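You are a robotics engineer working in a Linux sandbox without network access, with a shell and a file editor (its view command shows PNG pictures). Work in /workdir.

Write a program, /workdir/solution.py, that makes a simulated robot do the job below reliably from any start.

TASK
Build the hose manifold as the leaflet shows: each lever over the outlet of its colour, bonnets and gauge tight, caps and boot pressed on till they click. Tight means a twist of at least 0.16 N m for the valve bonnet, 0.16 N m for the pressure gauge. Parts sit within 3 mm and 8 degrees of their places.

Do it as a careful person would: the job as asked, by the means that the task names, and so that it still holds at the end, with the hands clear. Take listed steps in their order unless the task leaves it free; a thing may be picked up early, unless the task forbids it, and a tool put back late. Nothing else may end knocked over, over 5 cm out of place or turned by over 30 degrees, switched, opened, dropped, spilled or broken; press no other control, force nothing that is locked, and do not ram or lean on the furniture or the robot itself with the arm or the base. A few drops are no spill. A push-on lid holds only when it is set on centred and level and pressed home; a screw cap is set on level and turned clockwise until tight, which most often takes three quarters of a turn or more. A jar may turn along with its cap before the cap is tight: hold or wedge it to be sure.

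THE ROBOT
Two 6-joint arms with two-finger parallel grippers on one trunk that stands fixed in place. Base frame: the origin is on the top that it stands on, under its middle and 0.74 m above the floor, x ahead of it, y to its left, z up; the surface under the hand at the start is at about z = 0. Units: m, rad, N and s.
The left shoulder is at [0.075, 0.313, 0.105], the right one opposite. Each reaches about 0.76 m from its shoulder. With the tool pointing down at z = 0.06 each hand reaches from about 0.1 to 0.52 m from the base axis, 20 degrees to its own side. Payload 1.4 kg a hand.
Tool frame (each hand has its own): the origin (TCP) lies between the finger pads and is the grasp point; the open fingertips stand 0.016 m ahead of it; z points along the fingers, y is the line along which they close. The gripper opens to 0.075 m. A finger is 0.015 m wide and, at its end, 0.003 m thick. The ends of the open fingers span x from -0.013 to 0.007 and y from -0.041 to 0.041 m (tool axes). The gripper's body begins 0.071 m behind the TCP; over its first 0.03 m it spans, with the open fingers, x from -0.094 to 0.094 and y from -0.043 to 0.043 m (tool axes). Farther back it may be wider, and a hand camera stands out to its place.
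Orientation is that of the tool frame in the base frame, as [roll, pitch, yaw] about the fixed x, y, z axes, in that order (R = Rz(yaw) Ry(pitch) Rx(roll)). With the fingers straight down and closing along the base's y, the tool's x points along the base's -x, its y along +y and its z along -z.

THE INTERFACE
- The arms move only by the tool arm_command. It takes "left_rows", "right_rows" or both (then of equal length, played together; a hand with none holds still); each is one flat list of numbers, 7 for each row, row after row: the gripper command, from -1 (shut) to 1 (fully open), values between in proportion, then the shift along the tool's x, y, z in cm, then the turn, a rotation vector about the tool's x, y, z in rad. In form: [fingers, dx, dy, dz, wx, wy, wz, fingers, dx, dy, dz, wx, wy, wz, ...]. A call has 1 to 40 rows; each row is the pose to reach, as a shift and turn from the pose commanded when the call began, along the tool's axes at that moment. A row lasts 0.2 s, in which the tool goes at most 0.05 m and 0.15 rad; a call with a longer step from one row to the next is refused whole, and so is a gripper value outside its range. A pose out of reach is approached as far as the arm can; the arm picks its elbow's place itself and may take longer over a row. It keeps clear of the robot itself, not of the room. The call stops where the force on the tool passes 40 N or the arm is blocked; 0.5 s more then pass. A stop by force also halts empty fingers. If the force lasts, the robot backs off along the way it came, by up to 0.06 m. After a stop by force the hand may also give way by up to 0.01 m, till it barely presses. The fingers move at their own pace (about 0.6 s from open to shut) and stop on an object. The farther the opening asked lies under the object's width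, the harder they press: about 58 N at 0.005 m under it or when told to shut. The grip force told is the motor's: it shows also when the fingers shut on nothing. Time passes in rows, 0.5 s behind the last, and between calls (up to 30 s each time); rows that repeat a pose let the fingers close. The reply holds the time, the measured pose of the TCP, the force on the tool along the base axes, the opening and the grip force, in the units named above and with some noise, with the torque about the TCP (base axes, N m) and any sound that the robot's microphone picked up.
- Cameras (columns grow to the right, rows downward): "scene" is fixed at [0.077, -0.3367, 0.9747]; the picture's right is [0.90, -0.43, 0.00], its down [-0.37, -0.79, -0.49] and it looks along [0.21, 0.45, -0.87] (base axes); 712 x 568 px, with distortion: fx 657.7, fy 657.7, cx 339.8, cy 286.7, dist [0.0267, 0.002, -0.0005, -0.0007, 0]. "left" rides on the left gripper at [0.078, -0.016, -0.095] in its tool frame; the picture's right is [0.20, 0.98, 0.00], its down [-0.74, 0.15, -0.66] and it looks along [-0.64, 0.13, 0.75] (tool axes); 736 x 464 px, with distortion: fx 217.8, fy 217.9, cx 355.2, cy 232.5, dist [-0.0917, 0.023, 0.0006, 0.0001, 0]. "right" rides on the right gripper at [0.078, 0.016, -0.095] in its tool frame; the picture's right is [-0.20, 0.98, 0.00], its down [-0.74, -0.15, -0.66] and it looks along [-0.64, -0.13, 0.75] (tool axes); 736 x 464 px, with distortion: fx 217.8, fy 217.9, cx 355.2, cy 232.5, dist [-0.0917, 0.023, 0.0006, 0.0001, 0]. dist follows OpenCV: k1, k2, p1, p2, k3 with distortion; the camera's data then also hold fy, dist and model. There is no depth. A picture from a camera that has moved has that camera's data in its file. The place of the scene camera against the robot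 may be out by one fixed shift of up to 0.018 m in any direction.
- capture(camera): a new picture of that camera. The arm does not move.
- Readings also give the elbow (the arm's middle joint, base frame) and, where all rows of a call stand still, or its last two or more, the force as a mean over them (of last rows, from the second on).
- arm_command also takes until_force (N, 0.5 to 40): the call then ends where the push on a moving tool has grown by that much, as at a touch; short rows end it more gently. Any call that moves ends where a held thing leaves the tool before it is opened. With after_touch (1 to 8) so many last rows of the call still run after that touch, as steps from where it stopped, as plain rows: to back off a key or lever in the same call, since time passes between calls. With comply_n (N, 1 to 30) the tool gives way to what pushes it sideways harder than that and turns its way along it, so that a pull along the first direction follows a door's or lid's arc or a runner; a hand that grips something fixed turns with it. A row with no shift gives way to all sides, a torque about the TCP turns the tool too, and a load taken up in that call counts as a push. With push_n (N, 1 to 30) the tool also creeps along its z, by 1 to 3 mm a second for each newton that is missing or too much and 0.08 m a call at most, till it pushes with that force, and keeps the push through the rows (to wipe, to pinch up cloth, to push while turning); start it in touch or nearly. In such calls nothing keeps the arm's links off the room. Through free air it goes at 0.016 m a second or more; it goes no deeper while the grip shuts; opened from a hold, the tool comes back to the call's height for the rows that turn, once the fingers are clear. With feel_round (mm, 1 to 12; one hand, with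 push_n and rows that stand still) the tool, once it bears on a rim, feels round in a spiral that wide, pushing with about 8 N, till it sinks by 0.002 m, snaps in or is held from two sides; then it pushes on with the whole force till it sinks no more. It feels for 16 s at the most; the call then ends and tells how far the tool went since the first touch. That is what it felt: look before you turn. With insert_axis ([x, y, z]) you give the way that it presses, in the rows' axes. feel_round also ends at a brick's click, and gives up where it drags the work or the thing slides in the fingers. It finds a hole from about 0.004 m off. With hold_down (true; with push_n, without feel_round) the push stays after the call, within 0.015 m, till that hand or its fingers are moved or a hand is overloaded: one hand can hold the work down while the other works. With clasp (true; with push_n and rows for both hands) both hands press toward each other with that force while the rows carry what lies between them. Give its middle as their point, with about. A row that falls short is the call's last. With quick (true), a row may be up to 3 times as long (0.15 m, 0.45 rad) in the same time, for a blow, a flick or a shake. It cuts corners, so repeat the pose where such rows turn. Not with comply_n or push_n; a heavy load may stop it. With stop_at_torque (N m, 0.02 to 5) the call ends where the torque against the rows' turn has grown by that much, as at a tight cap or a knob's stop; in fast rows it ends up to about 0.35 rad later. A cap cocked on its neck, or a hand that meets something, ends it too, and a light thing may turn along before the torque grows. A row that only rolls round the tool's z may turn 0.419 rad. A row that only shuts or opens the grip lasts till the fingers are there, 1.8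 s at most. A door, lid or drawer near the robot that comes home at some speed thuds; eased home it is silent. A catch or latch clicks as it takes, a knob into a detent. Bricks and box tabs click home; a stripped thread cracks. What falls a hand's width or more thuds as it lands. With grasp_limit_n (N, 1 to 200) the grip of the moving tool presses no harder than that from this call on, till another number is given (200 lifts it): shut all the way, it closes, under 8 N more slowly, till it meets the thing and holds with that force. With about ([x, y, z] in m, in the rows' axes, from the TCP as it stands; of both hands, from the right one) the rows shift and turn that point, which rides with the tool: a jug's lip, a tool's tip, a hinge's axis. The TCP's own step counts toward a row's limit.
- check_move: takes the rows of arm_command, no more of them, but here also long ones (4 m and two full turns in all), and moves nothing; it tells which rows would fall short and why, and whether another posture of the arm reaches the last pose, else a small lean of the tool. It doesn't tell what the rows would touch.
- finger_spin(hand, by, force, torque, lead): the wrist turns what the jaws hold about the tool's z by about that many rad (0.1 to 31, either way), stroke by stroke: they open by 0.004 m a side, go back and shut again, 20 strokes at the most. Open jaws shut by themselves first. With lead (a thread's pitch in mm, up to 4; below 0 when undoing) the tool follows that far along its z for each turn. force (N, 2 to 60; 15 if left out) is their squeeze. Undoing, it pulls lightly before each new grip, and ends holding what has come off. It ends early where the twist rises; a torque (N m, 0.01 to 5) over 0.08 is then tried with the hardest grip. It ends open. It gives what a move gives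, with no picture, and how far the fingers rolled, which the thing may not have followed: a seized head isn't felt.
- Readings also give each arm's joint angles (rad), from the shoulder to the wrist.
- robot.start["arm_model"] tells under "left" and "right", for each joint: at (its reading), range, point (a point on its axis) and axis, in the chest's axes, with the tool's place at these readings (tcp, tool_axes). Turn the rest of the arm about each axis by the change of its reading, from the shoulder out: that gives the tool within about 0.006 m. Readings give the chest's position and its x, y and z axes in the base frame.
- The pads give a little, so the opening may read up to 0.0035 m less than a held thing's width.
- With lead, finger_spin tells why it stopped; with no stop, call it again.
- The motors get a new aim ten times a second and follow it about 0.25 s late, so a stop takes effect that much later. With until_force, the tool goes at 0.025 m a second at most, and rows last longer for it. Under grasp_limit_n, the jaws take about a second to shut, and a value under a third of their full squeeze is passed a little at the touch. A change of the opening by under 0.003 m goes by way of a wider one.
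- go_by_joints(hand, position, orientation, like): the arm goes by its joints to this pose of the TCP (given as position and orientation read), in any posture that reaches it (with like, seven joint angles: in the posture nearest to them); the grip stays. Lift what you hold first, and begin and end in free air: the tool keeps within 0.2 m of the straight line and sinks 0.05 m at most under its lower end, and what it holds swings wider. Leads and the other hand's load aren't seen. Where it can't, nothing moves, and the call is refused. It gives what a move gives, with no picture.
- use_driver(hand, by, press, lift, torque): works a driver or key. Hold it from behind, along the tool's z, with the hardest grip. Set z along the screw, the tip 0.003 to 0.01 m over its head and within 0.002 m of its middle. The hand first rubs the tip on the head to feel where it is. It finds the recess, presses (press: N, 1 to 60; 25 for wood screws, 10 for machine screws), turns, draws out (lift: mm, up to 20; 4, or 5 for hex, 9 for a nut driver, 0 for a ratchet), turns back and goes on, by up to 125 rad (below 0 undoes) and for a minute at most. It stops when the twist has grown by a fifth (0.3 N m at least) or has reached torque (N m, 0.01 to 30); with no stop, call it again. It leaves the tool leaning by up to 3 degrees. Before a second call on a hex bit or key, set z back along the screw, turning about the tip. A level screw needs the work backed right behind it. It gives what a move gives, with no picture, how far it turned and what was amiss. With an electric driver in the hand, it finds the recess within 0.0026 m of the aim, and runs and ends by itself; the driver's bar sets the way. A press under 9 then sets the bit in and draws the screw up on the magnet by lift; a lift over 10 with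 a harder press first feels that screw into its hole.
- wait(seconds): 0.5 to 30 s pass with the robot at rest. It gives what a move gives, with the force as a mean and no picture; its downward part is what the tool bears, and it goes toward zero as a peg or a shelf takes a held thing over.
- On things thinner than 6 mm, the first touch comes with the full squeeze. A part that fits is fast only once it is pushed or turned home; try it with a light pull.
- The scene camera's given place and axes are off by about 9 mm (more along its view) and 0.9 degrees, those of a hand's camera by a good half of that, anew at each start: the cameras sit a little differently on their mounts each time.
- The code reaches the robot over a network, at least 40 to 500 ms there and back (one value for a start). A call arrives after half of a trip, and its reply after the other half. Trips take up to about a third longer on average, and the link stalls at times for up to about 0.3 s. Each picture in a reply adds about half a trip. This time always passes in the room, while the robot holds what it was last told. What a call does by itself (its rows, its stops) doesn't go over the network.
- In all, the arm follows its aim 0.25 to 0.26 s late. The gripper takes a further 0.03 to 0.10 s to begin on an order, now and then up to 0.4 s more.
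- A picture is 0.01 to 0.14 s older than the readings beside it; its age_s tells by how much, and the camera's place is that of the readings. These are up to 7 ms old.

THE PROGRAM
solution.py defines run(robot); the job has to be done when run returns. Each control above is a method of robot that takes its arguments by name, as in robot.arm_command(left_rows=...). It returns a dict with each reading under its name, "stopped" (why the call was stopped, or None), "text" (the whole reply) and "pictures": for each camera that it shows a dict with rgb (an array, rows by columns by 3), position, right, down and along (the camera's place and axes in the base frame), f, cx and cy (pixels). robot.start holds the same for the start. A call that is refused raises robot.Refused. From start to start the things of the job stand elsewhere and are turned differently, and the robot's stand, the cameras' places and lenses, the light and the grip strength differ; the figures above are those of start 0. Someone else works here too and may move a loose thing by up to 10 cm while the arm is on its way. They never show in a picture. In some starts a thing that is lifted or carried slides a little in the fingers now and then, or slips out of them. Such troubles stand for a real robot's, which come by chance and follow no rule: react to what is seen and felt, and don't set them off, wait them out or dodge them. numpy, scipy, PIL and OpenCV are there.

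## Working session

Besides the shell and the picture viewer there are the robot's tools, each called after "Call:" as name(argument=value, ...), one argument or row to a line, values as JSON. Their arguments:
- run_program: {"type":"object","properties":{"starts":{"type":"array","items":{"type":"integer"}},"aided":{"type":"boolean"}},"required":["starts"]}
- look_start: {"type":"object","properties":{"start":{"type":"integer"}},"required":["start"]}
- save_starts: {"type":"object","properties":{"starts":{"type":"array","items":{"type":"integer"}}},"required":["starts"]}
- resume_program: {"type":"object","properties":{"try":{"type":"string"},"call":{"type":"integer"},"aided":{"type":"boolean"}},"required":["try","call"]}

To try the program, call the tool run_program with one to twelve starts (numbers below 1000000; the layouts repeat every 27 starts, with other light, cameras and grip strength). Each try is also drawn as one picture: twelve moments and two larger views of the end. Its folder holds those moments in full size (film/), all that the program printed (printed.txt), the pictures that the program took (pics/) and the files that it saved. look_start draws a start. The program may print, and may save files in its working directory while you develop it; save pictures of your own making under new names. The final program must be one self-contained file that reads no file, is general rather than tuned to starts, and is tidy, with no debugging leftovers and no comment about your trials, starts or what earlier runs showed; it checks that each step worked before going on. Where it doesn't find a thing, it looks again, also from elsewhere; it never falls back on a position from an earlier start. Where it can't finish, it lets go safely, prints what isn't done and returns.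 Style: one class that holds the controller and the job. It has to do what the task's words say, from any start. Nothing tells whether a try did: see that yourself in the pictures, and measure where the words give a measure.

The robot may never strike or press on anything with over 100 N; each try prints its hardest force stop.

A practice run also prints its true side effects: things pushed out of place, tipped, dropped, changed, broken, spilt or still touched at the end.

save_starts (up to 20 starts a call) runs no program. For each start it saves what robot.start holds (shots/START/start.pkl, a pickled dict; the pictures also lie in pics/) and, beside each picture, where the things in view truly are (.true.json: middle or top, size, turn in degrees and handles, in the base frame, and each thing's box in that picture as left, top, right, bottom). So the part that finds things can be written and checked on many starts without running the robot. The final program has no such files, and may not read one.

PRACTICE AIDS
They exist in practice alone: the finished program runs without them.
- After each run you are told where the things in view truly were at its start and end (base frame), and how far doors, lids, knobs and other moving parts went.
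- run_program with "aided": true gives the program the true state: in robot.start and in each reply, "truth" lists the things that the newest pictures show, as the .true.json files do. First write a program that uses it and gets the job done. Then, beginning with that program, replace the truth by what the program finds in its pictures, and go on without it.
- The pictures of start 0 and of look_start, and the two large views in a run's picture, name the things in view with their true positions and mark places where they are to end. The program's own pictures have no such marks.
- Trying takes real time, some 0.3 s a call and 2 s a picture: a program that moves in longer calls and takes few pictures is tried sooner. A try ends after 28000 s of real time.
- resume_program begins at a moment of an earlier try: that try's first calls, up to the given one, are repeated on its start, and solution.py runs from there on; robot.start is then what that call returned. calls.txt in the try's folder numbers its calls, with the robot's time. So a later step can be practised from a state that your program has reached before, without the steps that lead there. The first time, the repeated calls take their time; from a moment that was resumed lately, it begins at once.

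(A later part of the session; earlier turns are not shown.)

View /workdir/v/a.png

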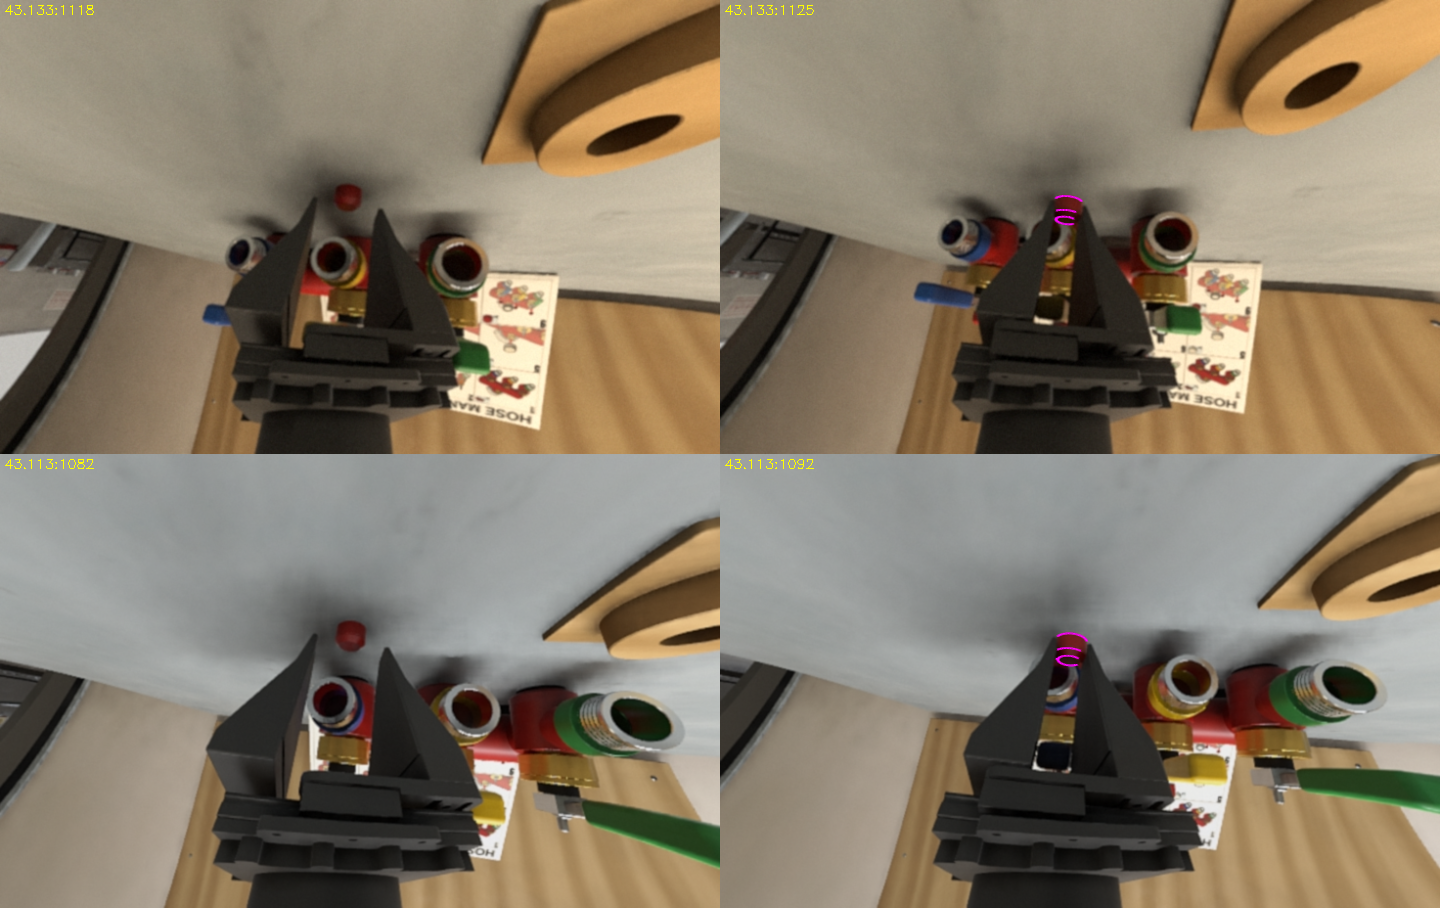

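```bash
cd /workdir; wc -l src/*.py main.py; cat src/a_head.py
```

```text
   129 src/a_head.py
   353 src/b_shapes.py
   311 src/c_motion.py
   236 src/d_see.py
   877 src/e_job.py
  1906 main.py
  3812 total
"""Builds the hose manifold with two soft arms and their hand cameras."""
import re
from itertools import combinations, permutations, product
from types import SimpleNamespace as Record

import cv2
import numpy as np
from scipy.optimize import least_squares
from scipy.spatial.transform import Rotation

inv, norm, rad = np.linalg.inv, np.linalg.norm, np.radians
MM = 0.001


def turn(vector):
    return cv2.Rodrigues(np.asarray(vector, float))[0]


def turn_of(matrix):
    return Rotation.from_matrix(matrix).as_rotvec()


def pose(position=(0, 0, 0), axes=np.eye(3)):
    result = np.eye(4)
    result[:3, :3], result[:3, 3] = axes, position
    return result


def nudge(six):
    return pose(six[:3], turn(six[3:6]))


def upright(position, yaw=0.0):
    return pose(position, turn([0, 0, yaw]))


def hand_pose(position, yaw, tilt, roll=0.0):
    """Fingers down and leaning toward yaw by tilt; without roll they close along a level line."""
    return pose(position, turn([0, 0, yaw]) @ turn([0, np.pi - tilt, 0]) @ turn([0, 0, -roll]))


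def moved(frame, shift):
    return pose(frame[:3, 3] + shift, frame[:3, :3])


def carry(frame, points):
    return np.asarray(points, float) @ frame[:3, :3].T + frame[:3, 3]


def unit(vectors):
    return vectors / np.maximum(norm(vectors, axis=-1, keepdims=True), 1e-12)


def wrap(angle, period=2 * np.pi):
    return (angle + period / 2) % period - period / 2


def bearing(vector):
    return np.arctan2(vector[1], vector[0])


def polar(angle, length=1.0):
    return length * np.array([np.cos(angle), np.sin(angle), 0.0])


def tightness(room):
    """What it costs, against degrees of an awkward grasp, if the hand has only so much room."""
    return 2000 * max(0.012 - room, 0) + 8000 * max(0.004 - room, 0)


def without(items, item):
    return [other for other in items if other is not item]


UP = np.array([0.0, 0.0, 1.0])
TIP = pose((-0.002, 0, 0.016))  # the middle of the fingertips, in the tool frame
JOINTS = [0, 1, 3, 4, 5, 6]
STIFFNESS = np.array([80, 80, 80, 10, 10, 10.0])
FRICTION = np.array([8, 7.5, 19, 11, 11, 13]) * 1e-3  # rad by which a joint trails its command
LOAD_FRICTION = np.array([0, 1.4, 0, 0, 0, 0]) * 1e-3  # and by how much more for each N m that it bears
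ELBOW_STRAIGHT, LEAST_ELBOW = 0.24, 0.33
# How far an arm may be off: joint offsets, camera shift and turn, sag per N m, and its base's shift and lean.
ERROR_SIZES = np.r_[10, 30, 30, 50, 50, 50, [5] * 3, [10] * 3, [3] * 6, 15, 3, 5, 6, 15] * 1e-3
ERRORS = len(ERROR_SIZES)
# Corners of a finger in mm from the middle of the fingertips; y counts outward from its pad.
FINGER = np.array([(9, 0, 0), (-7, 0, 0), (9, 3, 0), (-7, 3, 0), (0, 30, -56), (9, 0, -81), (0, 20, -81),
                   (-92, 0, -81), (-92, 10, -81)])
OPEN_TIPS = np.array([(9.3, -39.5, 0), (9.3, 39.5, 0)]) * MM
WIDEST = 0.075
HANDLE_WIDTH = 0.0193  # of a lever
TRAVEL_HEIGHT = 0.145  # above everything on the table
SWING_REACH = 0.2, 0.44  # clear of the arm's own base, and short of the leaflet
FIRST_TWIST = rad(35)  # after which a thread holds against a pull
RELAY_COST = 30  # of putting a part down and taking it anew, against degrees of an awkward grasp
AMPLE_ROOM, LEAST_ROOM = 0.008, 0.004  # for the hand as it mounts a part
PITCH = 0.095  # from valve to valve
PORT = np.array([0.083, 0, 0])  # from the middle valve


def part(width, grip, mass, home, edges, turns=0, clicks=False, tilt=10, proud=6):
    return Record(width=width * MM, grip=grip * MM, mass=mass, home=home * MM, edges=np.array(edges) * MM,
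                  turns=turns, clicks=clicks, tilt=tilt, proud=proud * MM)


# What the jaws read as they hold it; height of the fingertips over its foot (0: they feel for the table); mass;
# height of its foot when it is home; heights at which its foot must pass an edge on the way there.
PARTS = {
    "plug": part(13.4, 62, 0.32, 16, [72]),
    "ring": part(30.6, 0, 0.02, 64, [111, 90], proud=10),  # the bonnet pushes it home
    "bonnet": part(51.1, 10, 0.28, 62.5, [93, 72], turns=3),
    "gauge": part(43, 23, 0.16, 70.5, [79.4], turns=4, tilt=25),
    "boot": part(53.9, 9, 0.02, 90.5, [106], clicks=True),
    "collar": part(25.5, 0, 0.01, 84, [111], proud=4),
    "cap": part(18, 0, 0.0, 111.5, [120], clicks=True),
    **{colour + " lever": part(22.1, 0, 0.11, 93, [120, 111]) for colour in ("green", "yellow", "blue")},
}
# Where to try a part that meets an edge: mm ahead and to the left.
SEARCH = [(0, 0), (0, 0), (1, 0), (-1, 0), (2, 0), (-2, 0), (0.5, 0.8), (0.5, -0.8), (-1, 0.8), (-1, -0.8), (3, 0), (-3, 0)]
# Places to look from: heading, reach, height, tilt, roll (degrees and m).
LOOKOUTS = {
    "right": [(30, 0.3, 0.16, 10, 0), (45, 0.42, 0.165, 17, 0), (66, 0.31, 0.15, 6, -75), (60, 0.22, 0.145, 2, 0),
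              (40, 0.3, 0.15, 6, 75), (20, 0.36, 0.24, 28, 0), (12, 0.43, 0.16, 17, 0), (5, 0.3, 0.15, 6, 75),
              (25, 0.33, 0.145, 6, -70), (-12, 0.36, 0.15, 12, 0), (-15, 0.22, 0.145, 2, 0), (15, 0.18, 0.14, 2, 0)],
    "left": [(-45, 0.22, 0.145, 2, 0), (-35, 0.3, 0.15, 6, 75), (-30, 0.42, 0.165, 17, 0), (-15, 0.3, 0.15, 6, -75),
             (-8, 0.33, 0.24, 28, 0), (2, 0.42, 0.165, 17, 0), (15, 0.3, 0.15, 6, 75), (30, 0.42, 0.165, 17, 75),
             (35, 0.44, 0.16, 20, 0), (18, 0.42, 0.165, 17, -75), (45, 0.54, 0.165, 33, -75), (45, 0.3, 0.15, 6, -75),
             (45, 0.19, 0.145, 2, -75), (15, 0.18, 0.14, 2, 0), (45, 0.33, 0.24, 28, 0), (65, 0.42, 0.165, 17, 0),
             (75, 0.2, 0.145, 2, 0)],
}
```

```bash
cd /workdir; cat src/b_shapes.py
```

```text
# ------------------------------------------------------------------ shapes (lengths in mm)

PLAIN, RED, BRASS, GREEN, BLUE, BLACK, WHITE, STEEL = range(8)
ALONG_X, ALONG_Y = turn([0, np.pi / 2, 0]), turn([-np.pi / 2, 0, 0])


def solid(half, low, high, colour, hole=None, at=(0, 0, 0), axes=np.eye(3), edges="TBStb"):
    """A cylinder (half is a radius) or a block (half is a pair). Its edges are those at the Top, Bottom
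    and Sides, and at the top and bottom of its hole."""
    return Record(round=np.isscalar(half), half=np.array(half) * MM, low=low * MM, high=high * MM, colour=colour,
                  hole=None if hole is None else np.array(hole) * MM, frame=pose(np.array(at) * MM, axes), edges=edges)


def placed(solids, frame):
    return [Record(**{**vars(s), "frame": frame @ s.frame}) for s in solids]


def lever_shape(colour):
    return [solid((13.3, 11.1), 0, 14.8, STEEL, (6.6, 4.3), edges="TBSt"),
            solid((10, 5.3), 3, 11.3, STEEL, at=(23.3, 0, 0), edges="T"),
            solid((27.3, 9.3), 2, 13, colour, at=(60.3, 0, 0), edges="TB")]


SHAPES = {
    "plug": [solid(15.75, 0, 47.6, BRASS), solid(7, 47.6, 74, STEEL), solid((5.65, 3.8), 74, 95, STEEL),
             solid(3.25, 95, 104, STEEL)],
    "ring": [solid(15.5, 0.5, 13.7, WHITE, 7.3)],
    "bonnet": [solid(25.3, 0, 21.4, BRASS, 7.5, edges="TBSt")],
    "gauge": [solid(21.7, 17, 37, STEEL, edges="BS"), solid(19.7, 36, 37.3, WHITE, edges="T"),
              solid(10, 8.5, 17, BRASS, edges=""), solid(6, 0, 8.5, BRASS, edges="BS")],
    "boot": [solid(27, 0, 19.8, BLACK, 19.6, edges="TBSt")],
    "collar": [solid(13.1, 0.7, 8.3, BLACK, 7.55)],
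    "green lever": lever_shape(GREEN), "yellow lever": lever_shape(BRASS), "blue lever": lever_shape(BLUE),
    "cap": [solid(9.5, 0.5, 9.7, RED), solid(6.5, 9.7, 12.8, RED, edges="T")],
    "stand": [solid((30, 30), 0, 5, BRASS, edges="T"), solid(20, 5, 19, BRASS, 7.4, edges="TBSt")],
    "seat": [solid(20.4, 61, 72, BRASS, 16.6, edges="TSt"), solid(26, 5, 58, RED, 17, edges="")],
    "port": [solid(13, 76, 79.4, BRASS, 6.4, edges="Tt"), solid(24, 5, 60, RED, edges="")],
}
TIPPED = {"gauge": (47, 90, 180), "plug": (90,), "bonnet": (90, 180)}  # angles at which these stay lying
ON_EDGE = pose(UP * 0.0111, turn([np.pi / 2, 0, 0]))  # a lever on its narrow side
# A lever that has lain upside down, as it leans on its handle's end, about to fall flat the right way up.
TOPPLING = pose((0.0876, 0, 0), turn([0, rad(74), 0])) @ pose((-0.0876, 0, 0.015), turn([np.pi, 0, 0]))
LEVER_HOLE = Record(**{**vars(lever_shape(PLAIN)[0]), "edges": "t"})
GAUGE_STEM = solid(8.5, 0, 17, BRASS)  # thread and nut as one
# The plug with a round head, while it isn't known which way its flats lie.
ANY_PLUG = [*SHAPES["plug"][:2], solid(6, 74, 95, STEEL, edges=""), SHAPES["plug"][3]]
PLUG_STEM = [Record(**{**vars(s), "edges": "S" * (s.colour == STEEL)}) for s in ANY_PLUG]
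END_FOR_END = pose(UP * ANY_PLUG[0].high, turn([np.pi, 0, 0]))  # leaves a plug's body where it is
BODY = [solid((33, 126), 0, 60, RED, at=(62, 0, 0)), solid((30, 44), 0, 82, STEEL, at=(106, 0, 0)),
        *(solid((53, 26), 0, 58, RED, at=(-22, side * PITCH / MM, 0)) for side in (1, 0, -1))]
ROBOT = [solid(53, 0, 58, BLACK), solid(38, 58, 110, BLACK), solid(20, 110, 1000, BLACK),
         *(solid((45, 100), 0, 12, BLACK, at=(55, y, 0)) for y in (300, -300))]
ARM_BASE = [solid(50, 0, 140, BLACK)]
LEAFLET = [solid((100, 215), 0, 300, WHITE, at=(94, 0, -34), axes=turn([0, rad(20), 0]))]  # from the middle of its foot


def tipped(kind, angle):
    """The pose of a round thing that rests on the table, tipped over by angle."""
    sin, cos = abs(np.sin(rad(angle))), np.cos(rad(angle))
    height = max(s.half * sin - z * cos for s in SHAPES[kind] if s.round for z in (s.low, s.high))
    return pose(UP * height, turn([0, rad(angle), 0]))


def rests(kind):
    """The ways in which a thing may rest, each with the headings that look different."""
    headings = rad(np.arange(0, 360, 12))
    if "lever" in kind:
        return [(np.eye(4), headings), (ON_EDGE, headings)]
    return [(np.eye(4), headings[:8 if kind == "stand" else 1]),
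            *((tipped(kind, angle), headings[:1 if angle == 180 else None]) for angle in TIPPED.get(kind, ()))]


def stances(kind, frame):
    """The ways of putting down a thing that lay at frame: upright, or at least more so than it was."""
    poses = [tipped(kind, side * angle) for angle in TIPPED.get(kind, ()) for side in (1, -1)]
    return [np.eye(4), *(stance for stance in poses if stance[2, 2] > frame[2, 2] + 0.1)]


def on_edge(kind, frame):
    return "lever" in kind and frame[2, 2] < 0.5


def lying_shape(kind, frame):
    """The solids by which a thing that rests at frame is told best."""
    if on_edge(kind, frame):  # its handle is rounded
        return [*SHAPES[kind][:2], solid((27.3, 7.8), 0, 15, main_solid(kind).colour, at=(60.3, 0, 0), edges="TB")]
    return SHAPES[kind][:2 if kind == "plug" else None]


def shape_of(kind):
    return ANY_PLUG if kind == "plug" else SHAPES[kind]


def main_solid(kind):
    return next(s for s in SHAPES[kind] if s.colour != STEEL)


def middle_of(kind, main=None):
    main = main or main_solid(kind)
    return main.frame[:3, 3] + UP * (main.high if main.colour == WHITE else (main.low + main.high) / 2)


def top_of(solids):
    return max(s.high + s.frame[2, 3] for s in solids)


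def clearance(solids, points):
    """How far each point stays off the solids, which count as reaching down to the table."""
    least = np.full(len(points), 1.0)
    for s in solids:
        local = (points - s.frame[:3, 3]) @ s.frame[:3, :3]
        beside = norm(local[:, :2], axis=1) - s.half if s.round else (abs(local[:, :2]) - s.half).max(1)
        below = s.low - local[:, 2] if s.frame[2, 2] < 0.95 else -1
        least = np.minimum(least, np.maximum(np.maximum(beside, below), local[:, 2] - s.high))
    return least


def hand_points():
    """Points all over one finger, and over the gripper's body and camera."""
    lines = np.vstack([np.linspace(*ends, 12) for ends in combinations(FINGER, 2)])
    finger = lines[np.unique(np.round(lines / 8), axis=0, return_index=True)[1]]
    body = list(product(range(-92, 97, 17), range(-44, 45, 22), [-87]))
    camera = unit(np.array(list(product((-1, 0, 1), repeat=3)), float)) * [20, 36, 20] + [80, 0, -111]
    return finger * MM, np.vstack([body, camera]) * MM


FINGER_POINTS, PALM_POINTS = hand_points()


def palm_height(hand):
    return carry(hand, PALM_POINTS)[:, 2].min()


def chord(is_round, half, start, direction):
    """Where rays enter and leave an endless cylinder or square tube."""
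    start, direction = start[:2], np.where(abs(direction[:, :2]) < 1e-9, 1e-9, direction[:, :2])
    if is_round:
        a, b = (direction ** 2).sum(1), direction @ start
        root = np.sqrt(np.maximum(b * b - a * (start @ start - half * half), 0))
        return (-b - root) / a, (-b + root) / a
    one, other = (-half - start) / direction, (half - start) / direction
    return np.minimum(one, other).max(1), np.maximum(one, other).min(1)


def cast(solids, eye, rays):
    """How far each ray goes, in lengths of itself, and the colour that it meets."""
    reach, colour = np.full(len(rays), np.inf), np.full(len(rays), -1)
    for s in solids:
        start, direction = (eye - s.frame[:3, 3]) @ s.frame[:3, :3], rays @ s.frame[:3, :3]
        slope = np.where(abs(direction[:, 2]) < 1e-9, 1e-9, direction[:, 2])
        one, other = (s.low + 1e-4 - start[2]) / slope, (s.high - 1e-4 - start[2]) / slope
        enter, leave = chord(s.round, s.half - 1e-4, start, direction)
        enter, leave = np.maximum(enter, np.minimum(one, other)), np.minimum(leave, np.maximum(one, other))
        inside = np.zeros(len(rays), bool)
        if s.hole is not None:
            hole_in, hole_out = chord(s.round, s.hole + 1e-4, start, direction)
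            inside = (hole_in < enter) & (enter < hole_out)
            enter = np.where(inside, hole_out, enter)
        hit = (enter < leave) & (enter > 0) & (enter < reach)
        reach[hit], colour[hit] = enter[hit], np.where(inside, STEEL, s.colour)[hit]
    return reach, colour


def edges_of(solids, eye, step):
    """Points on the edges and outlines of solids, and the direction of the edge at each."""
    all_points, all_directions = [], []
    for s in solids:
        seen_from, points, directions, lines = carry(inv(s.frame), eye), [], [], []
        for half, z, name in ((s.half, s.high, "T"), (s.half, s.low, "B"), (s.hole, s.high, "t"), (s.hole, s.low, "b")):
            if half is None or name not in s.edges:
                continue
            if s.round:
                angles = np.linspace(0, 2 * np.pi, max(12, int(2 * np.pi * half / step)), endpoint=False)
                points.append(np.c_[half * np.cos(angles), half * np.sin(angles), z + 0 * angles])
                directions.append(np.c_[-np.sin(angles), np.cos(angles), 0 * angles])
            else:
                corners = [(*(half * sign), z) for sign in ((1, 1), (-1, 1), (-1, -1), (1, -1))]
                lines += [(corners[i - 1], corners[i]) for i in range(4)]
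        if "S" in s.edges:
            feet = [] if s.round else [s.half * (i, j) for i in (1, -1) for j in (1, -1)]
            if s.round and norm(seen_from[:2]) > 1.05 * s.half:
                spread = np.arccos(s.half / norm(seen_from[:2]))
                feet = [polar(bearing(seen_from) + side * spread, s.half)[:2] for side in (1, -1)]
            lines += [((*foot, s.low), (*foot, s.high)) for foot in feet]
        for first, last in np.array(lines):
            count = max(2, int(norm(last - first) / step))
            points.append(first + (last - first) * (np.arange(count)[:, None] + 0.5) / count)
            directions.append(np.tile(unit(last - first), (count, 1)))
        if points:
            all_points.append(carry(s.frame, np.vstack(points)))
            all_directions.append(np.vstack(directions) @ s.frame[:3, :3].T)
    return np.vstack(all_points), np.vstack(all_directions)


# ------------------------------------------------------------------ pictures


def camera_pose(picture):
    axes = np.transpose([picture["right"], picture["down"], picture["along"]])
    return pose(picture["position"], Rotation.from_matrix(axes).as_matrix())


def read_pose(reply, hand):
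    return pose(reply[hand + "_position"], Rotation.from_euler("xyz", reply[hand + "_orientation"]).as_matrix()) @ TIP


def to_pixels(view, points):
    """Where points, given in the camera's frame, show in the picture."""
    depth = np.maximum(points[..., 2], 1e-3)
    x, y = points[..., 0] / depth, points[..., 1] / depth
    k1, k2, p1, p2, k3 = view.distortion
    r = x * x + y * y
    gain = 1 + r * (k1 + r * (k2 + r * k3))
    return np.stack([x * gain + 2 * p1 * x * y + p2 * (r + 2 * x * x),
                     y * gain + p1 * (r + 2 * y * y) + 2 * p2 * x * y], -1) * view.focal + view.centre


def project(view, points):
    return to_pixels(view, carry(inv(view.pose), points))


def rays_of(view, pixels):
    """The directions, in the base frame, in which pixels look."""
    seen = np.clip((np.reshape(pixels, (-1, 2)) - view.centre) / view.focal, -1.8, 1.8)
    flat = np.c_[seen, np.ones(len(seen))]
    for _ in range(8):
        flat[:, :2] += 0.7 * (seen - (to_pixels(view, flat) - view.centre) / view.focal)
    return unit(flat @ view.pose[:3, :3].T)


def on_level(view, pixels, height):
    rays, eye = rays_of(view, pixels), view.pose[:3, 3]
    return eye + rays * ((height - eye[2]) / np.minimum(rays[:, 2], -1e-3))[:, None]


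def value_at(image, pixels):
    height, width = image.shape[:2]
    return image[np.clip(np.round(pixels[..., 1]), 0, height - 1).astype(int),
                 np.clip(np.round(pixels[..., 0]), 0, width - 1).astype(int)]


def colours_of(image, grey):
    """Names the colour of each pixel; grey is the colour of the table."""
    hue, saturation, value = cv2.split(cv2.cvtColor((image * (grey.mean() / grey)).astype(np.float32), cv2.COLOR_RGB2HSV))
    light = image.mean(2)
    small = cv2.resize(light.astype(np.uint8), None, fx=0.25, fy=0.25, interpolation=cv2.INTER_AREA)
    around = cv2.resize(cv2.medianBlur(small, 27), light.shape[::-1]).astype(np.float32)
    colours = np.zeros(light.shape, np.uint8)
    colours[(light > np.minimum(1.1 * around + 3, (around + 255) / 2)) & (saturation < 0.25)] = WHITE
    colours[(light < 0.6 * around) | (value < 0.42 * np.median(light[:350]))] = BLACK
    strong = (saturation > 0.3) & (saturation * value > 16)
    for colour, low, high in ((BRASS, 21, 66), (GREEN, 85, 175), (BLUE, 195, 250)):
        colours[strong & (hue > low) & (hue < high)] = colour
    colours[strong & (saturation > 0.42) & ((hue < 21) | (hue > 340))] = RED
    brass = cv2.morphologyEx((colours == BRASS).astype(np.uint8), cv2.MORPH_CLOSE, np.ones((9, 9)))
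    colours[(brass > 0) & (colours == WHITE)] = BRASS  # gleams
    return colours


def outline(view, solids, frame, blockers=()):
    """The visible edges of solids at frame: their points (in that frame), pixels and normals in the picture."""
    eye = carry(inv(frame), view.pose[:3, 3])
    points, directions = edges_of(solids, eye, norm(eye - solids[0].frame[:3, 3] - UP * solids[0].high) / 150)
    to_camera = inv(view.pose) @ frame
    pixels = to_pixels(view, carry(to_camera, points))
    along = unit(to_pixels(view, carry(to_camera, points + 1e-4 * directions)) - pixels)
    shows = value_at(view.open, pixels) & (carry(to_camera, points)[:, 2] > 0.02)
    shows &= cast([*solids, *placed(blockers, inv(frame))], eye, points - eye)[0] > 0.999
    return points[shows], pixels[shows], along[shows][:, ::-1] * [1, -1]


def nearest_edges(view, pixels, normals, window):
    """How far along each normal the picture has an edge, and how distinct that edge is (0 to 1)."""
    steps = np.arange(-window - 1.5, window + 1.51, 0.5)
    where = (pixels[:, None] + normals[:, None] * steps[:, None]).astype(np.float32)
    profile = cv2.remap(view.image, where[..., 0], where[..., 1], cv2.INTER_LINEAR, borderMode=cv2.BORDER_REPLICATE)
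    slope, steps = norm(profile[:, 2:] - profile[:, :-2], axis=2), steps[1:-1]
    peaks = (slope[:, 1:-1] >= slope[:, :-2]) & (slope[:, 1:-1] > slope[:, 2:])
    best = (peaks * np.sqrt(slope[:, 1:-1]) * np.exp(-0.5 * (steps[1:-1] / window) ** 2)).argmax(1) + 1
    before, peak, after = (slope[np.arange(len(pixels)), best + i] for i in (-1, 0, 1))
    offset = steps[best] + np.clip(0.25 * (before - after) / np.minimum(before - 2 * peak + after, -1e-6), -0.5, 0.5)
    return offset, peaks.any(1) * np.clip((peak - 3) / 12, 0, 1)


def edge_score(view, solids, frame):
    _, pixels, normals = outline(view, solids, frame)
    if len(pixels) < 12:
        return 0.0
    offsets, weights = nearest_edges(view, pixels, normals, 3)
    return (weights * np.exp(-0.1 * offsets ** 2)).mean()


def best_shift(view, pixels, normals, window):
    """The shift in the picture that lays most of an outline onto edges."""
    steps = np.arange(-window, window + 1)
    shifts = np.stack(np.meshgrid(steps, steps), -1).reshape(-1, 2)
    where = pixels[:, None] + shifts
    right, down = ((value_at(view.image, where + e) - value_at(view.image, where - e)) / 2 for e in np.eye(2))
    across = norm(right * normals[:, None, :1] + down * normals[:, None, 1:], axis=2)
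    along = norm(right * normals[:, None, 1:] - down * normals[:, None, :1], axis=2)
    scores = np.clip((across - along) / (across + 6), 0, 1).mean(0)
    return shifts[(scores * (1 - 0.15 * (norm(shifts, axis=1) / window) ** 2)).argmax()]


def fit(view, solids, frame, spread, search=0, blockers=(), pivot=(0, 0, 0), axes=np.eye(3)):
    """Lays solids onto the edges in a picture, starting from frame.

    spread tells how far the frame may be off: shifts along axes, and turns about the base's axes at pivot.
    Returns the new frame and the share of the outline that lies on edges."""
    spread, state, anchor = np.array(spread, float) + 1e-7, np.zeros(6), carry(frame, pivot)

    def frame_at(six):
        return pose(anchor + axes @ six[:3], turn(six[3:])) @ pose(-anchor) @ frame

    for window in ((0,) if search else ()) + (3, 2, 1.5, 1.5):
        points, pixels, normals = outline(view, solids, frame_at(state), blockers)
        if len(points) < 12:
            return frame, 0.0
        if window:
            offsets, weights = nearest_edges(view, pixels, normals, window)
        else:
            offsets, weights = normals @ best_shift(view, pixels, normals, search), np.ones(len(points))
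        jacobian = np.transpose([((project(view, carry(frame_at(state + 1e-5 * e), points)) - pixels) * normals).sum(1)
                                 for e in np.eye(6)]) / 1e-5
        weights = weights * min(1, 80 / len(points))
        step = np.zeros(6)
        for scale in (window + 1, window / 2 + 0.1, window / 3 + 0.1):
            robust = weights / (1 + ((offsets - jacobian @ step) / scale) ** 2)
            step = np.linalg.solve(jacobian.T @ (jacobian * robust[:, None]) + np.diag(spread ** -2),
                                   jacobian.T @ (offsets * robust) - state / spread ** 2)
        state = state + step
    on_edges = (abs(offsets - jacobian @ step) < 0.8) * weights / min(1, 80 / len(points))
    return frame_at(state), on_edges.mean()


def colour_match(view, solids, frame, blockers=()):
    """How well the colours in the picture are those of solids at frame (0 to 1), and the share that is in view."""
    solids = placed(solids, frame)
    corners = project(view, edges_of(solids, view.pose[:3, 3], 0.008)[0])
    low, high = corners.min(0), corners.max(0)
    low, high = low - 0.12 * (high - low) - 2, high + 0.12 * (high - low) + 2
    pixels = np.stack(np.meshgrid(*np.linspace(low, high, 28).T), -1).reshape(-1, 2)
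    rays, eye = rays_of(view, pixels), view.pose[:3, 3]
    reach, expected = cast(solids, eye, rays)
    shows = value_at(view.open, pixels) & (cast(blockers, eye, rays)[0] >= reach)
    seen, outside = value_at(view.colours, pixels), shows & (expected < 0)
    patches = [(colour, shows & (expected == colour)) for colour in dict.fromkeys(s.colour for s in solids)]
    patches = [(colour, where) for colour, where in patches if colour != STEEL and where.sum() >= 10]
    if not patches:
        return 0.0, 0.0
    right = min((seen[where] == colour).mean() for colour, where in patches if where.sum() >= patches[0][1].sum())
    return right - (seen[outside] == patches[0][0]).sum() / max(outside.sum(), 100), shows[expected >= 0].mean()
```

```bash
cd /workdir; cat src/c_motion.py
```

```text
class Trouble(Exception):
    """A step did not work."""


class DeadEnd(Exception):
    """A step can't be done."""


class ManifoldBuilder:
    def __init__(self, robot):
        self.robot, self.reply = robot, robot.start
        self.left, self.right = self.arms = [self.make_arm(name) for name in ("left", "right")]
        self.shots, self.marks, self.things = [], [], []  # pictures, all things ever seen, and those that lie about
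        self.body, self.valves, self.port, self.leaflet = None, [], None, []
        self.tried = []  # grasps that were tried since the last one that worked
        self.unsteady = {"gauge", "plug"}  # what may have fallen over
        self.inverted = set()  # levers that lie upside down
        self.station = None  # the one in work
        self.fast = False  # whether the part in work has clicked home or has been screwed tight

    # ---------------------------------------------------------------- the arms

    def make_arm(self, name):
        start = self.robot.start
        model, chest = start["arm_model"][name], np.array(start["chest position"])
        tcp = pose(model["tcp"] + chest, Rotation.from_matrix(np.transpose(model["tool_axes"])).as_matrix())
        arm = Record(name=name, side=1 if name == "left" else -1, tip=tcp @ TIP, opening=WIDEST,
                     zero=np.array(model["at"])[JOINTS], limits=np.array(model["range"])[JOINTS].T,
                     points=np.array(model["point"])[JOINTS] + chest, axes=unit(np.array(model["axis"])[JOINTS]),
                     errors=np.zeros(ERRORS), grey=None, width=start[name + "_width"], held=None, parked=False,
                     in_step=False, touches=[])
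        arm.base = arm.points[0] * [1, 1, 0]
        arm.mount = inv(read_pose(start, name)) @ camera_pose(start["pictures"][name])
        arm.q = arm.aim = arm.zero
        return arm

    def forward(self, arm, q):
        """The fingertips' pose, and a point and the axis of each joint."""
        rotation, shift, points, axes = np.eye(3), np.zeros(3), [], []
        for point, axis, angle in zip(arm.points, arm.axes, q - arm.zero):
            points.append(rotation @ point + shift)
            axes.append(rotation @ axis)
            rotation = rotation @ turn(axis * angle)
            shift = points[-1] - rotation @ point
        return pose(shift, rotation) @ arm.tip, np.array(points), np.array(axes)

    def jacobian(self, arm, q, point=None):
        tip, points, axes = self.forward(arm, q)
        return np.vstack([np.cross(axes, (tip[:3, 3] if point is None else point) - points).T, axes.T])

    def inverse(self, arm, goal, q=None, margin=0.0):
        """Joint angles for a pose of the fingertips, or None if it is out of reach."""
        if q is None:
            q = np.array([bearing(goal[:3, 3] - arm.base) * arm.axes[0, 2], 0.4, 1.4, 1.2, np.pi / 2, 0])
        weights = np.array([1, 1, 1, 0.2, 0.2, 0.2])
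        for _ in range(25):
            tip, points, axes = self.forward(arm, q)
            error = np.r_[goal[:3, 3] - tip[:3, 3], cv2.Rodrigues(goal[:3, :3] @ tip[:3, :3].T)[0].ravel()] * weights
            if norm(error) < 2e-5:
                return q
            jacobian = np.vstack([np.cross(axes, tip[:3, 3] - points).T, axes.T]) * weights[:, None]
            step = jacobian.T @ np.linalg.solve(jacobian @ jacobian.T + 1e-6 * np.eye(6), error)
            q = np.clip(q + step * min(1, 0.5 / abs(step).max()), arm.limits[0] + margin, arm.limits[1] - margin)
        return None

    def weight_torque(self, arm, q):
        tip, points, axes = self.forward(arm, q)
        masses = [(1.5, (points[1] + points[2]) / 2, 2), (1.0, (points[2] + points[3]) / 2, 3),
                  (0.45, points[4], 4), (0.4, points[5], 5), (0.7, carry(tip, [0, 0, -0.106]), 6)]
        return sum(mass * (np.cross(centre - points, -9.81 * UP) * axes).sum(1) * (np.arange(6) < joints)
                   for mass, centre, joints in masses)

    def bend(self, arm, q, errors):
        """By how much the joints truly lie off their readings."""
        return errors[:6] + errors[12:18] * self.weight_torque(arm, q)

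    def footing(self, arm, errors):
        return pose(arm.base) @ nudge(np.r_[errors[18:], 0]) @ pose(-arm.base)

    def tip(self, arm, q=None, errors=None):
        """Where the fingertips truly are."""
        q, errors = arm.q if q is None else q, arm.errors if errors is None else errors
        return self.footing(arm, errors) @ self.forward(arm, q + self.bend(arm, q, errors))[0]

    def tip_height(self, arm, q=None, errors=None):
        """The height of the fingertips' lowest corner."""
        return carry(self.tip(arm, q, errors), FINGER[:2] * MM)[:, 2].min()

    def joints_for(self, arm, goal, q=None, margin=0.03):
        """The joint readings at which the fingertips truly are at goal, or None."""
        q = self.inverse(arm, inv(self.footing(arm, arm.errors)) @ goal, q)
        if q is None:
            return None
        q = q - self.bend(arm, q - arm.errors[:6], arm.errors)
        inside = (q > arm.limits[0] + margin).all() and (q < arm.limits[1] - margin).all()
        return q if inside and q[2] > LEAST_ELBOW + margin else None

    def nearest_joints(self, arm, goal, q):
        """Joint angles that bring the fingertips to a place, turned as nearly like goal as they can be."""
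        def miss(q):
            tip = self.tip(arm, q)
            return np.r_[(goal - tip)[:3, 3], 0.02 * turn_of(goal[:3, :3] @ tip[:3, :3].T)]

        low, high = arm.limits + [[0.02], [-0.02]]
        low[2] = LEAST_ELBOW
        best = least_squares(miss, np.clip(q, low, high), bounds=(low, high))
        if norm(best.fun[:3]) > 0.015:
            raise Trouble("a place is out of reach")
        return best.x

    def blend(self, arm, tip, q, doubt):
        """The joint angles that best agree with a read pose and with the angles q, which may be off by doubt."""
        here, noise = self.forward(arm, q)[0], np.repeat([0.0001, 0.0006], 3)
        error = np.r_[(tip - here)[:3, 3], turn_of(tip[:3, :3] @ here[:3, :3].T)] / noise
        jacobian = self.jacobian(arm, q) / noise[:, None]
        return q + np.linalg.solve(jacobian.T @ jacobian + np.eye(6) / doubt ** 2, jacobian.T @ error)

    def note(self, arm, reply):
        self.reply = reply
        [self.say("   >>", l[:200]) for l in reply["text"].split("\n") if not l.startswith(("time", "left", "right", "chest", "taken", "stops so", "head pan"))] #D
        arm.q = self.blend(arm, read_pose(reply, arm.name), np.array(reply[arm.name + "_joint angles"])[JOINTS], 0.0008)
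        arm.width = reply[arm.name + "_width"]
        sounds = [word for word in re.findall("[a-z]+", reply["text"]) if word in ("snap", "pop")]
        if sounds:
            self.fast = sounds[-1] == "snap"

    def take_command(self, arm, q):
        """Makes the commanded pose known exactly."""
        tcp = self.forward(arm, q)[0] @ inv(TIP)
        reply = self.robot.go_by_joints(hand=arm.name, position=tcp[:3, 3].tolist(),
                                        orientation=Rotation.from_matrix(tcp[:3, :3]).as_euler("xyz").tolist())
        arm.aim, arm.in_step = q, True
        self.note(arm, reply)

    def rows_for(self, arm, path):
        origin, numbers = inv(self.forward(arm, arm.aim)[0] @ inv(TIP)), []
        for q in path:
            step = origin @ self.forward(arm, q)[0] @ inv(TIP)
            numbers += [np.clip(2 * arm.opening / WIDEST - 1, -1, 1), *step[:3, 3] * 100, *turn_of(step[:3, :3])]
        return {arm.name + "_rows": [float(x) for x in numbers]}

    def short_steps(self, arm, first, last):
        """Joint angles from first to last, in steps that a row can make."""
        step = inv(self.forward(arm, first)[0] @ inv(TIP)) @ self.forward(arm, last)[0] @ inv(TIP)
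        count = int(max(norm(step[:3, 3]) / 0.045, norm(turn_of(step[:3, :3])) / 0.138)) + 1
        between = np.linspace(first, last, count + 1)
        return [last] if count == 1 else [q for ends in zip(between, between[1:]) for q in self.short_steps(arm, *ends)]

    def drive(self, arm, path, opening=None, **options):
        """Commands the joint angles in path; False if the arm is stopped."""
        if opening is not None:
            arm.opening = opening
        path = [arm.aim, *np.clip(path, *(arm.limits + [[0.003], [-0.003]]))]
        rows = [q for ends in zip(path, path[1:]) for q in self.short_steps(arm, *ends)]
        for first in range(0, len(rows), 40):
            q = rows[first:first + 40][-1]
            before = arm.q #D
            reply = self.robot.arm_command(**self.rows_for(arm, rows[first:first + 40]), **options)
            arm.aim = arm.q if reply["stopped"] else q
            self.note(arm, reply)
            self.robot.lags.append((arm.side, arm.held and arm.held.kind, before, q, arm.q, rows[-4:], self.weight_torque(arm, arm.q), self.jacobian(arm, arm.q)[2])) #D
            if reply["stopped"] or "out of reach" in reply["text"]:
                arm.aim, arm.in_step = arm.q, False
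            if arm.held and ("left the tool" in reply["text"] or arm.width < arm.held.width - 0.005):
                kind, arm.held = arm.held.kind, None
                self.unsteady.add(kind)
                raise Trouble(f"the {kind} slipped out of the fingers")
            if arm.aim is not q:
                return False
        return True

    def lead_for(self, arm, change, q=None):
        """How far the command must be ahead for the joints to move by change against friction and the held load."""
        q = arm.q if q is None else q
        friction = FRICTION + LOAD_FRICTION * abs(self.weight_torque(arm, q))
        load = PARTS[arm.held.kind].mass * 9.81 * self.jacobian(arm, q)[2] / STIFFNESS if arm.held else 0
        return load + np.clip(change / 0.002, -1, 1) * friction

    def follow(self, arm, path, opening=None, rest=1, **options):
        """Moves the joints along path, allowing for their friction."""
        before = [arm.q, *path]
        aims = [q + self.lead_for(arm, q - before[max(i - 1, 0)], q) for i, q in enumerate(path)]
        return self.drive(arm, aims + aims[-1:] * rest, opening, **options)

    def joint_path(self, arm, poses):
        """Joint angles for poses. Where one is out of reach, the hand leans outward till it isn't."""
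        path = [arm.q]
        for goal in poses:
            across = polar(bearing(goal[:3, 3] - arm.base) - np.pi / 2)
            leans = (pose(goal[:3, 3], turn(across * rad(lean)) @ goal[:3, :3]) for lean in range(0, 40, 2))
            solutions = (self.joints_for(arm, leaned, path[-1], margin=0.01) for leaned in leans)
            q = next((q for q in solutions if q is not None), None)
            path.append(self.nearest_joints(arm, goal, path[-1]) if q is None else q)
        return path[1:]

    def glide(self, arm, goal, step=0.015, **options):
        """Moves the fingertips in a straight line."""
        start = self.tip(arm)
        shift, twist = goal[:3, 3] - start[:3, 3], turn_of(goal[:3, :3] @ start[:3, :3].T)
        count = int(max(norm(shift) / step, norm(twist) / 0.1)) + 1
        poses = [pose(start[:3, 3] + shift * share, turn(twist * share) @ start[:3, :3])
                 for share in np.arange(1, count + 1) / count]
        return self.follow(arm, self.joint_path(arm, poses), **options)

    def swing(self, arm, start, goal):
        """Poses from start to goal that go round the arm's base."""
        first, last = (bearing(end[:3, 3] - arm.base) for end in (start, goal))
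        one, other = inv(upright(arm.base, first)) @ start, inv(upright(arm.base, last)) @ goal
        rolls = [wrap(bearing(end[:3, 1]) - np.pi / 2) for end in (one, other)]
        levels = [turn([0, 0, -roll]) @ end[:3, :3] for roll, end in zip(rolls, (one, other))]
        twist = turn_of(levels[1] @ levels[0].T)
        count = int(max((abs(last - first) * 0.5 + norm(other[:3, 3] - one[:3, 3])) / 0.035,
                        (abs(last - first) + abs(rolls[1] - rolls[0]) + norm(twist)) / 0.13)) + 1
        return [upright(arm.base, first + (last - first) * share) @ pose(
            one[:3, 3] + (other[:3, 3] - one[:3, 3]) * share,
            turn([0, 0, rolls[0] + (rolls[1] - rolls[0]) * share]) @ turn(twist * share) @ levels[0])
            for share in np.arange(1, count + 1) / count]

    def route(self, arm, goal):
        """Joint angles that go up, round the arm's base over everything, and down to goal."""
        stops = []
        for end in (self.tip(arm), goal):
            hanging = max(end[2, 3] - palm_height(end), PARTS[arm.held.kind].grip if arm.held else 0)
            outward, reach = unit(end[:3, 3] * [1, 1, 0] - arm.base), norm((end[:3, 3] - arm.base)[:2])
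            low, high = (moved(end, UP * max(TRAVEL_HEIGHT + more - end[2, 3], 0)) for more in (0, hanging))
            stops.append([end, low if reach < SWING_REACH[0] else high,
                          moved(high, outward * (np.clip(reach, *SWING_REACH) - reach))])
        nearby = norm((stops[0][0] - goal)[:2, 3]) < 0.06
        stops = stops[0][:3 - nearby] + stops[1][:3 - nearby][::-1]
        return self.joint_path(arm, [p for leg in zip(stops, stops[1:]) for p in self.swing(arm, *leg)])

    def rise(self, arm):
        self.glide(arm, moved(self.tip(arm), UP * max(TRAVEL_HEIGHT - self.tip(arm)[2, 3], 0)), 0.01)

    def fly(self, arm, goal, opening=None):
        if arm.parked:
            self.park(without(self.arms, arm)[0])
        arm.parked = False
        if not arm.in_step:
            self.rise(arm)
            self.take_command(arm, arm.q)
        if not self.follow(arm, self.route(arm, goal), opening, rest=2):
            raise Trouble("the arm was stopped on its way")

    def park(self, arm):
        if not arm.parked:
            heading = arm.side * rad(40)
            self.fly(arm, hand_pose(arm.base + polar(heading, 0.27) + UP * 0.17, heading, rad(14)))
            arm.parked = True

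    def steer(self, arm, goal, tolerance, point=(0, 0, 0), height_tolerance=0.0015, tries=7):
        """Brings a point of the hand to goal with three joints, while friction holds the others still.

        Two wrist joints move it over the table, the shoulder moves it up and down. A joint sticks
        on a short step, so it is tapped along by pulses."""
        extra = np.zeros(6)
        for attempt in range(tries + 1):
            here = carry(self.tip(arm), point)
            miss = goal - here
            if attempt == tries or (norm(miss[:2]) < tolerance and abs(miss[2]) < height_tolerance):
                self.say("      steer", attempt, miss) #D
                return
            jacobian, change = self.jacobian(arm, arm.q + arm.errors[:6], here)[:3], np.zeros(6)
            change[[1, 3, 4]] = np.linalg.lstsq(jacobian[:, [1, 3, 4]], miss, rcond=0.03)[0]
            if abs(change[1] * jacobian[2, 1]) < 0.8 * height_tolerance:
                change[[1, 3, 4]] = 0, *np.linalg.lstsq(jacobian[:2, 3:5], miss[:2], rcond=0.03)[0]
            change[3:5] *= abs(change[3:5]) * norm(jacobian[:2, 3:5], axis=0) > 0.6 * tolerance
            start, way, short = arm.q, np.sign(change), (abs(change) < 0.009) & (STIFFNESS < 20)
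            extra *= extra * way > 0
            step = start + 0.9 * change + self.lead_for(arm, way) + extra
            self.drive(arm, [step + short * (1.3 * change + 0.7 * FRICTION * way),
                             np.where(short, start + change + self.lead_for(arm, 0 * way), step)])
            extra += way * 0.004 * ((arm.q - start) * way < 0.4 * abs(change))

    def dip(self, arm, depth, rows=2):
        """Lowers (or lifts) the hand by the shoulder alone, which hardly moves it sideways; returns how far it sank."""
        height, change = self.tip(arm)[2, 3], np.zeros(6)
        change[1] = -depth / self.jacobian(arm, arm.q)[2, 1]
        lead = self.lead_for(arm, np.sign(change))
        self.drive(arm, [arm.q + lead + change * (row + 1) / rows for row in range(rows)])
        return height - self.tip(arm)[2, 3]

    def dip_drift(self, arm, depth):
        """Where the hand gets to by such a dip."""
        way = self.jacobian(arm, arm.q)[:3, 1]
        return -way / way[2] * depth

    def touch_down(self, arm):
        """Lowers the hand till it bears on something."""
        step = 0.02 * abs(self.jacobian(arm, arm.q)[2, 1])
        for _ in range(6):
            sunk = self.dip(arm, step, rows=3)
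            self.say("      touch", step, sunk, self.tip(arm)[:3, 3]) #D
            if sunk < 0.4 * step:
                return self.rest(arm)
        raise Trouble("the hand found nothing to bear on")

    def press(self, arm, force, point=(0, 0, 0)):
        """Presses straight down with a point of the hand for a moment."""
        start, load = arm.q, self.lead_for(arm, np.zeros(6))
        twist = self.jacobian(arm, start, carry(self.tip(arm), point))[2] * -force / STIFFNESS
        lead = self.lead_for(arm, np.clip(twist / 20, -0.001, 0.001))
        self.drive(arm, [start + lead + twist * share for share in (0.2, 0.4, 0.6, 0.8, 1, 1)])
        self.say("   press", force, self.tip(arm)[:3, 3], self.reply[arm.name + "_wrist_force"]) #D
        self.drive(arm, [start + load] * 2)

    def rest(self, arm, opening=None):
        """Takes all strain off the arm where it stands, and sets the jaws."""
        self.drive(arm, [arm.q + self.lead_for(arm, np.zeros(6))] * (1 if opening is None else 4), opening)
```

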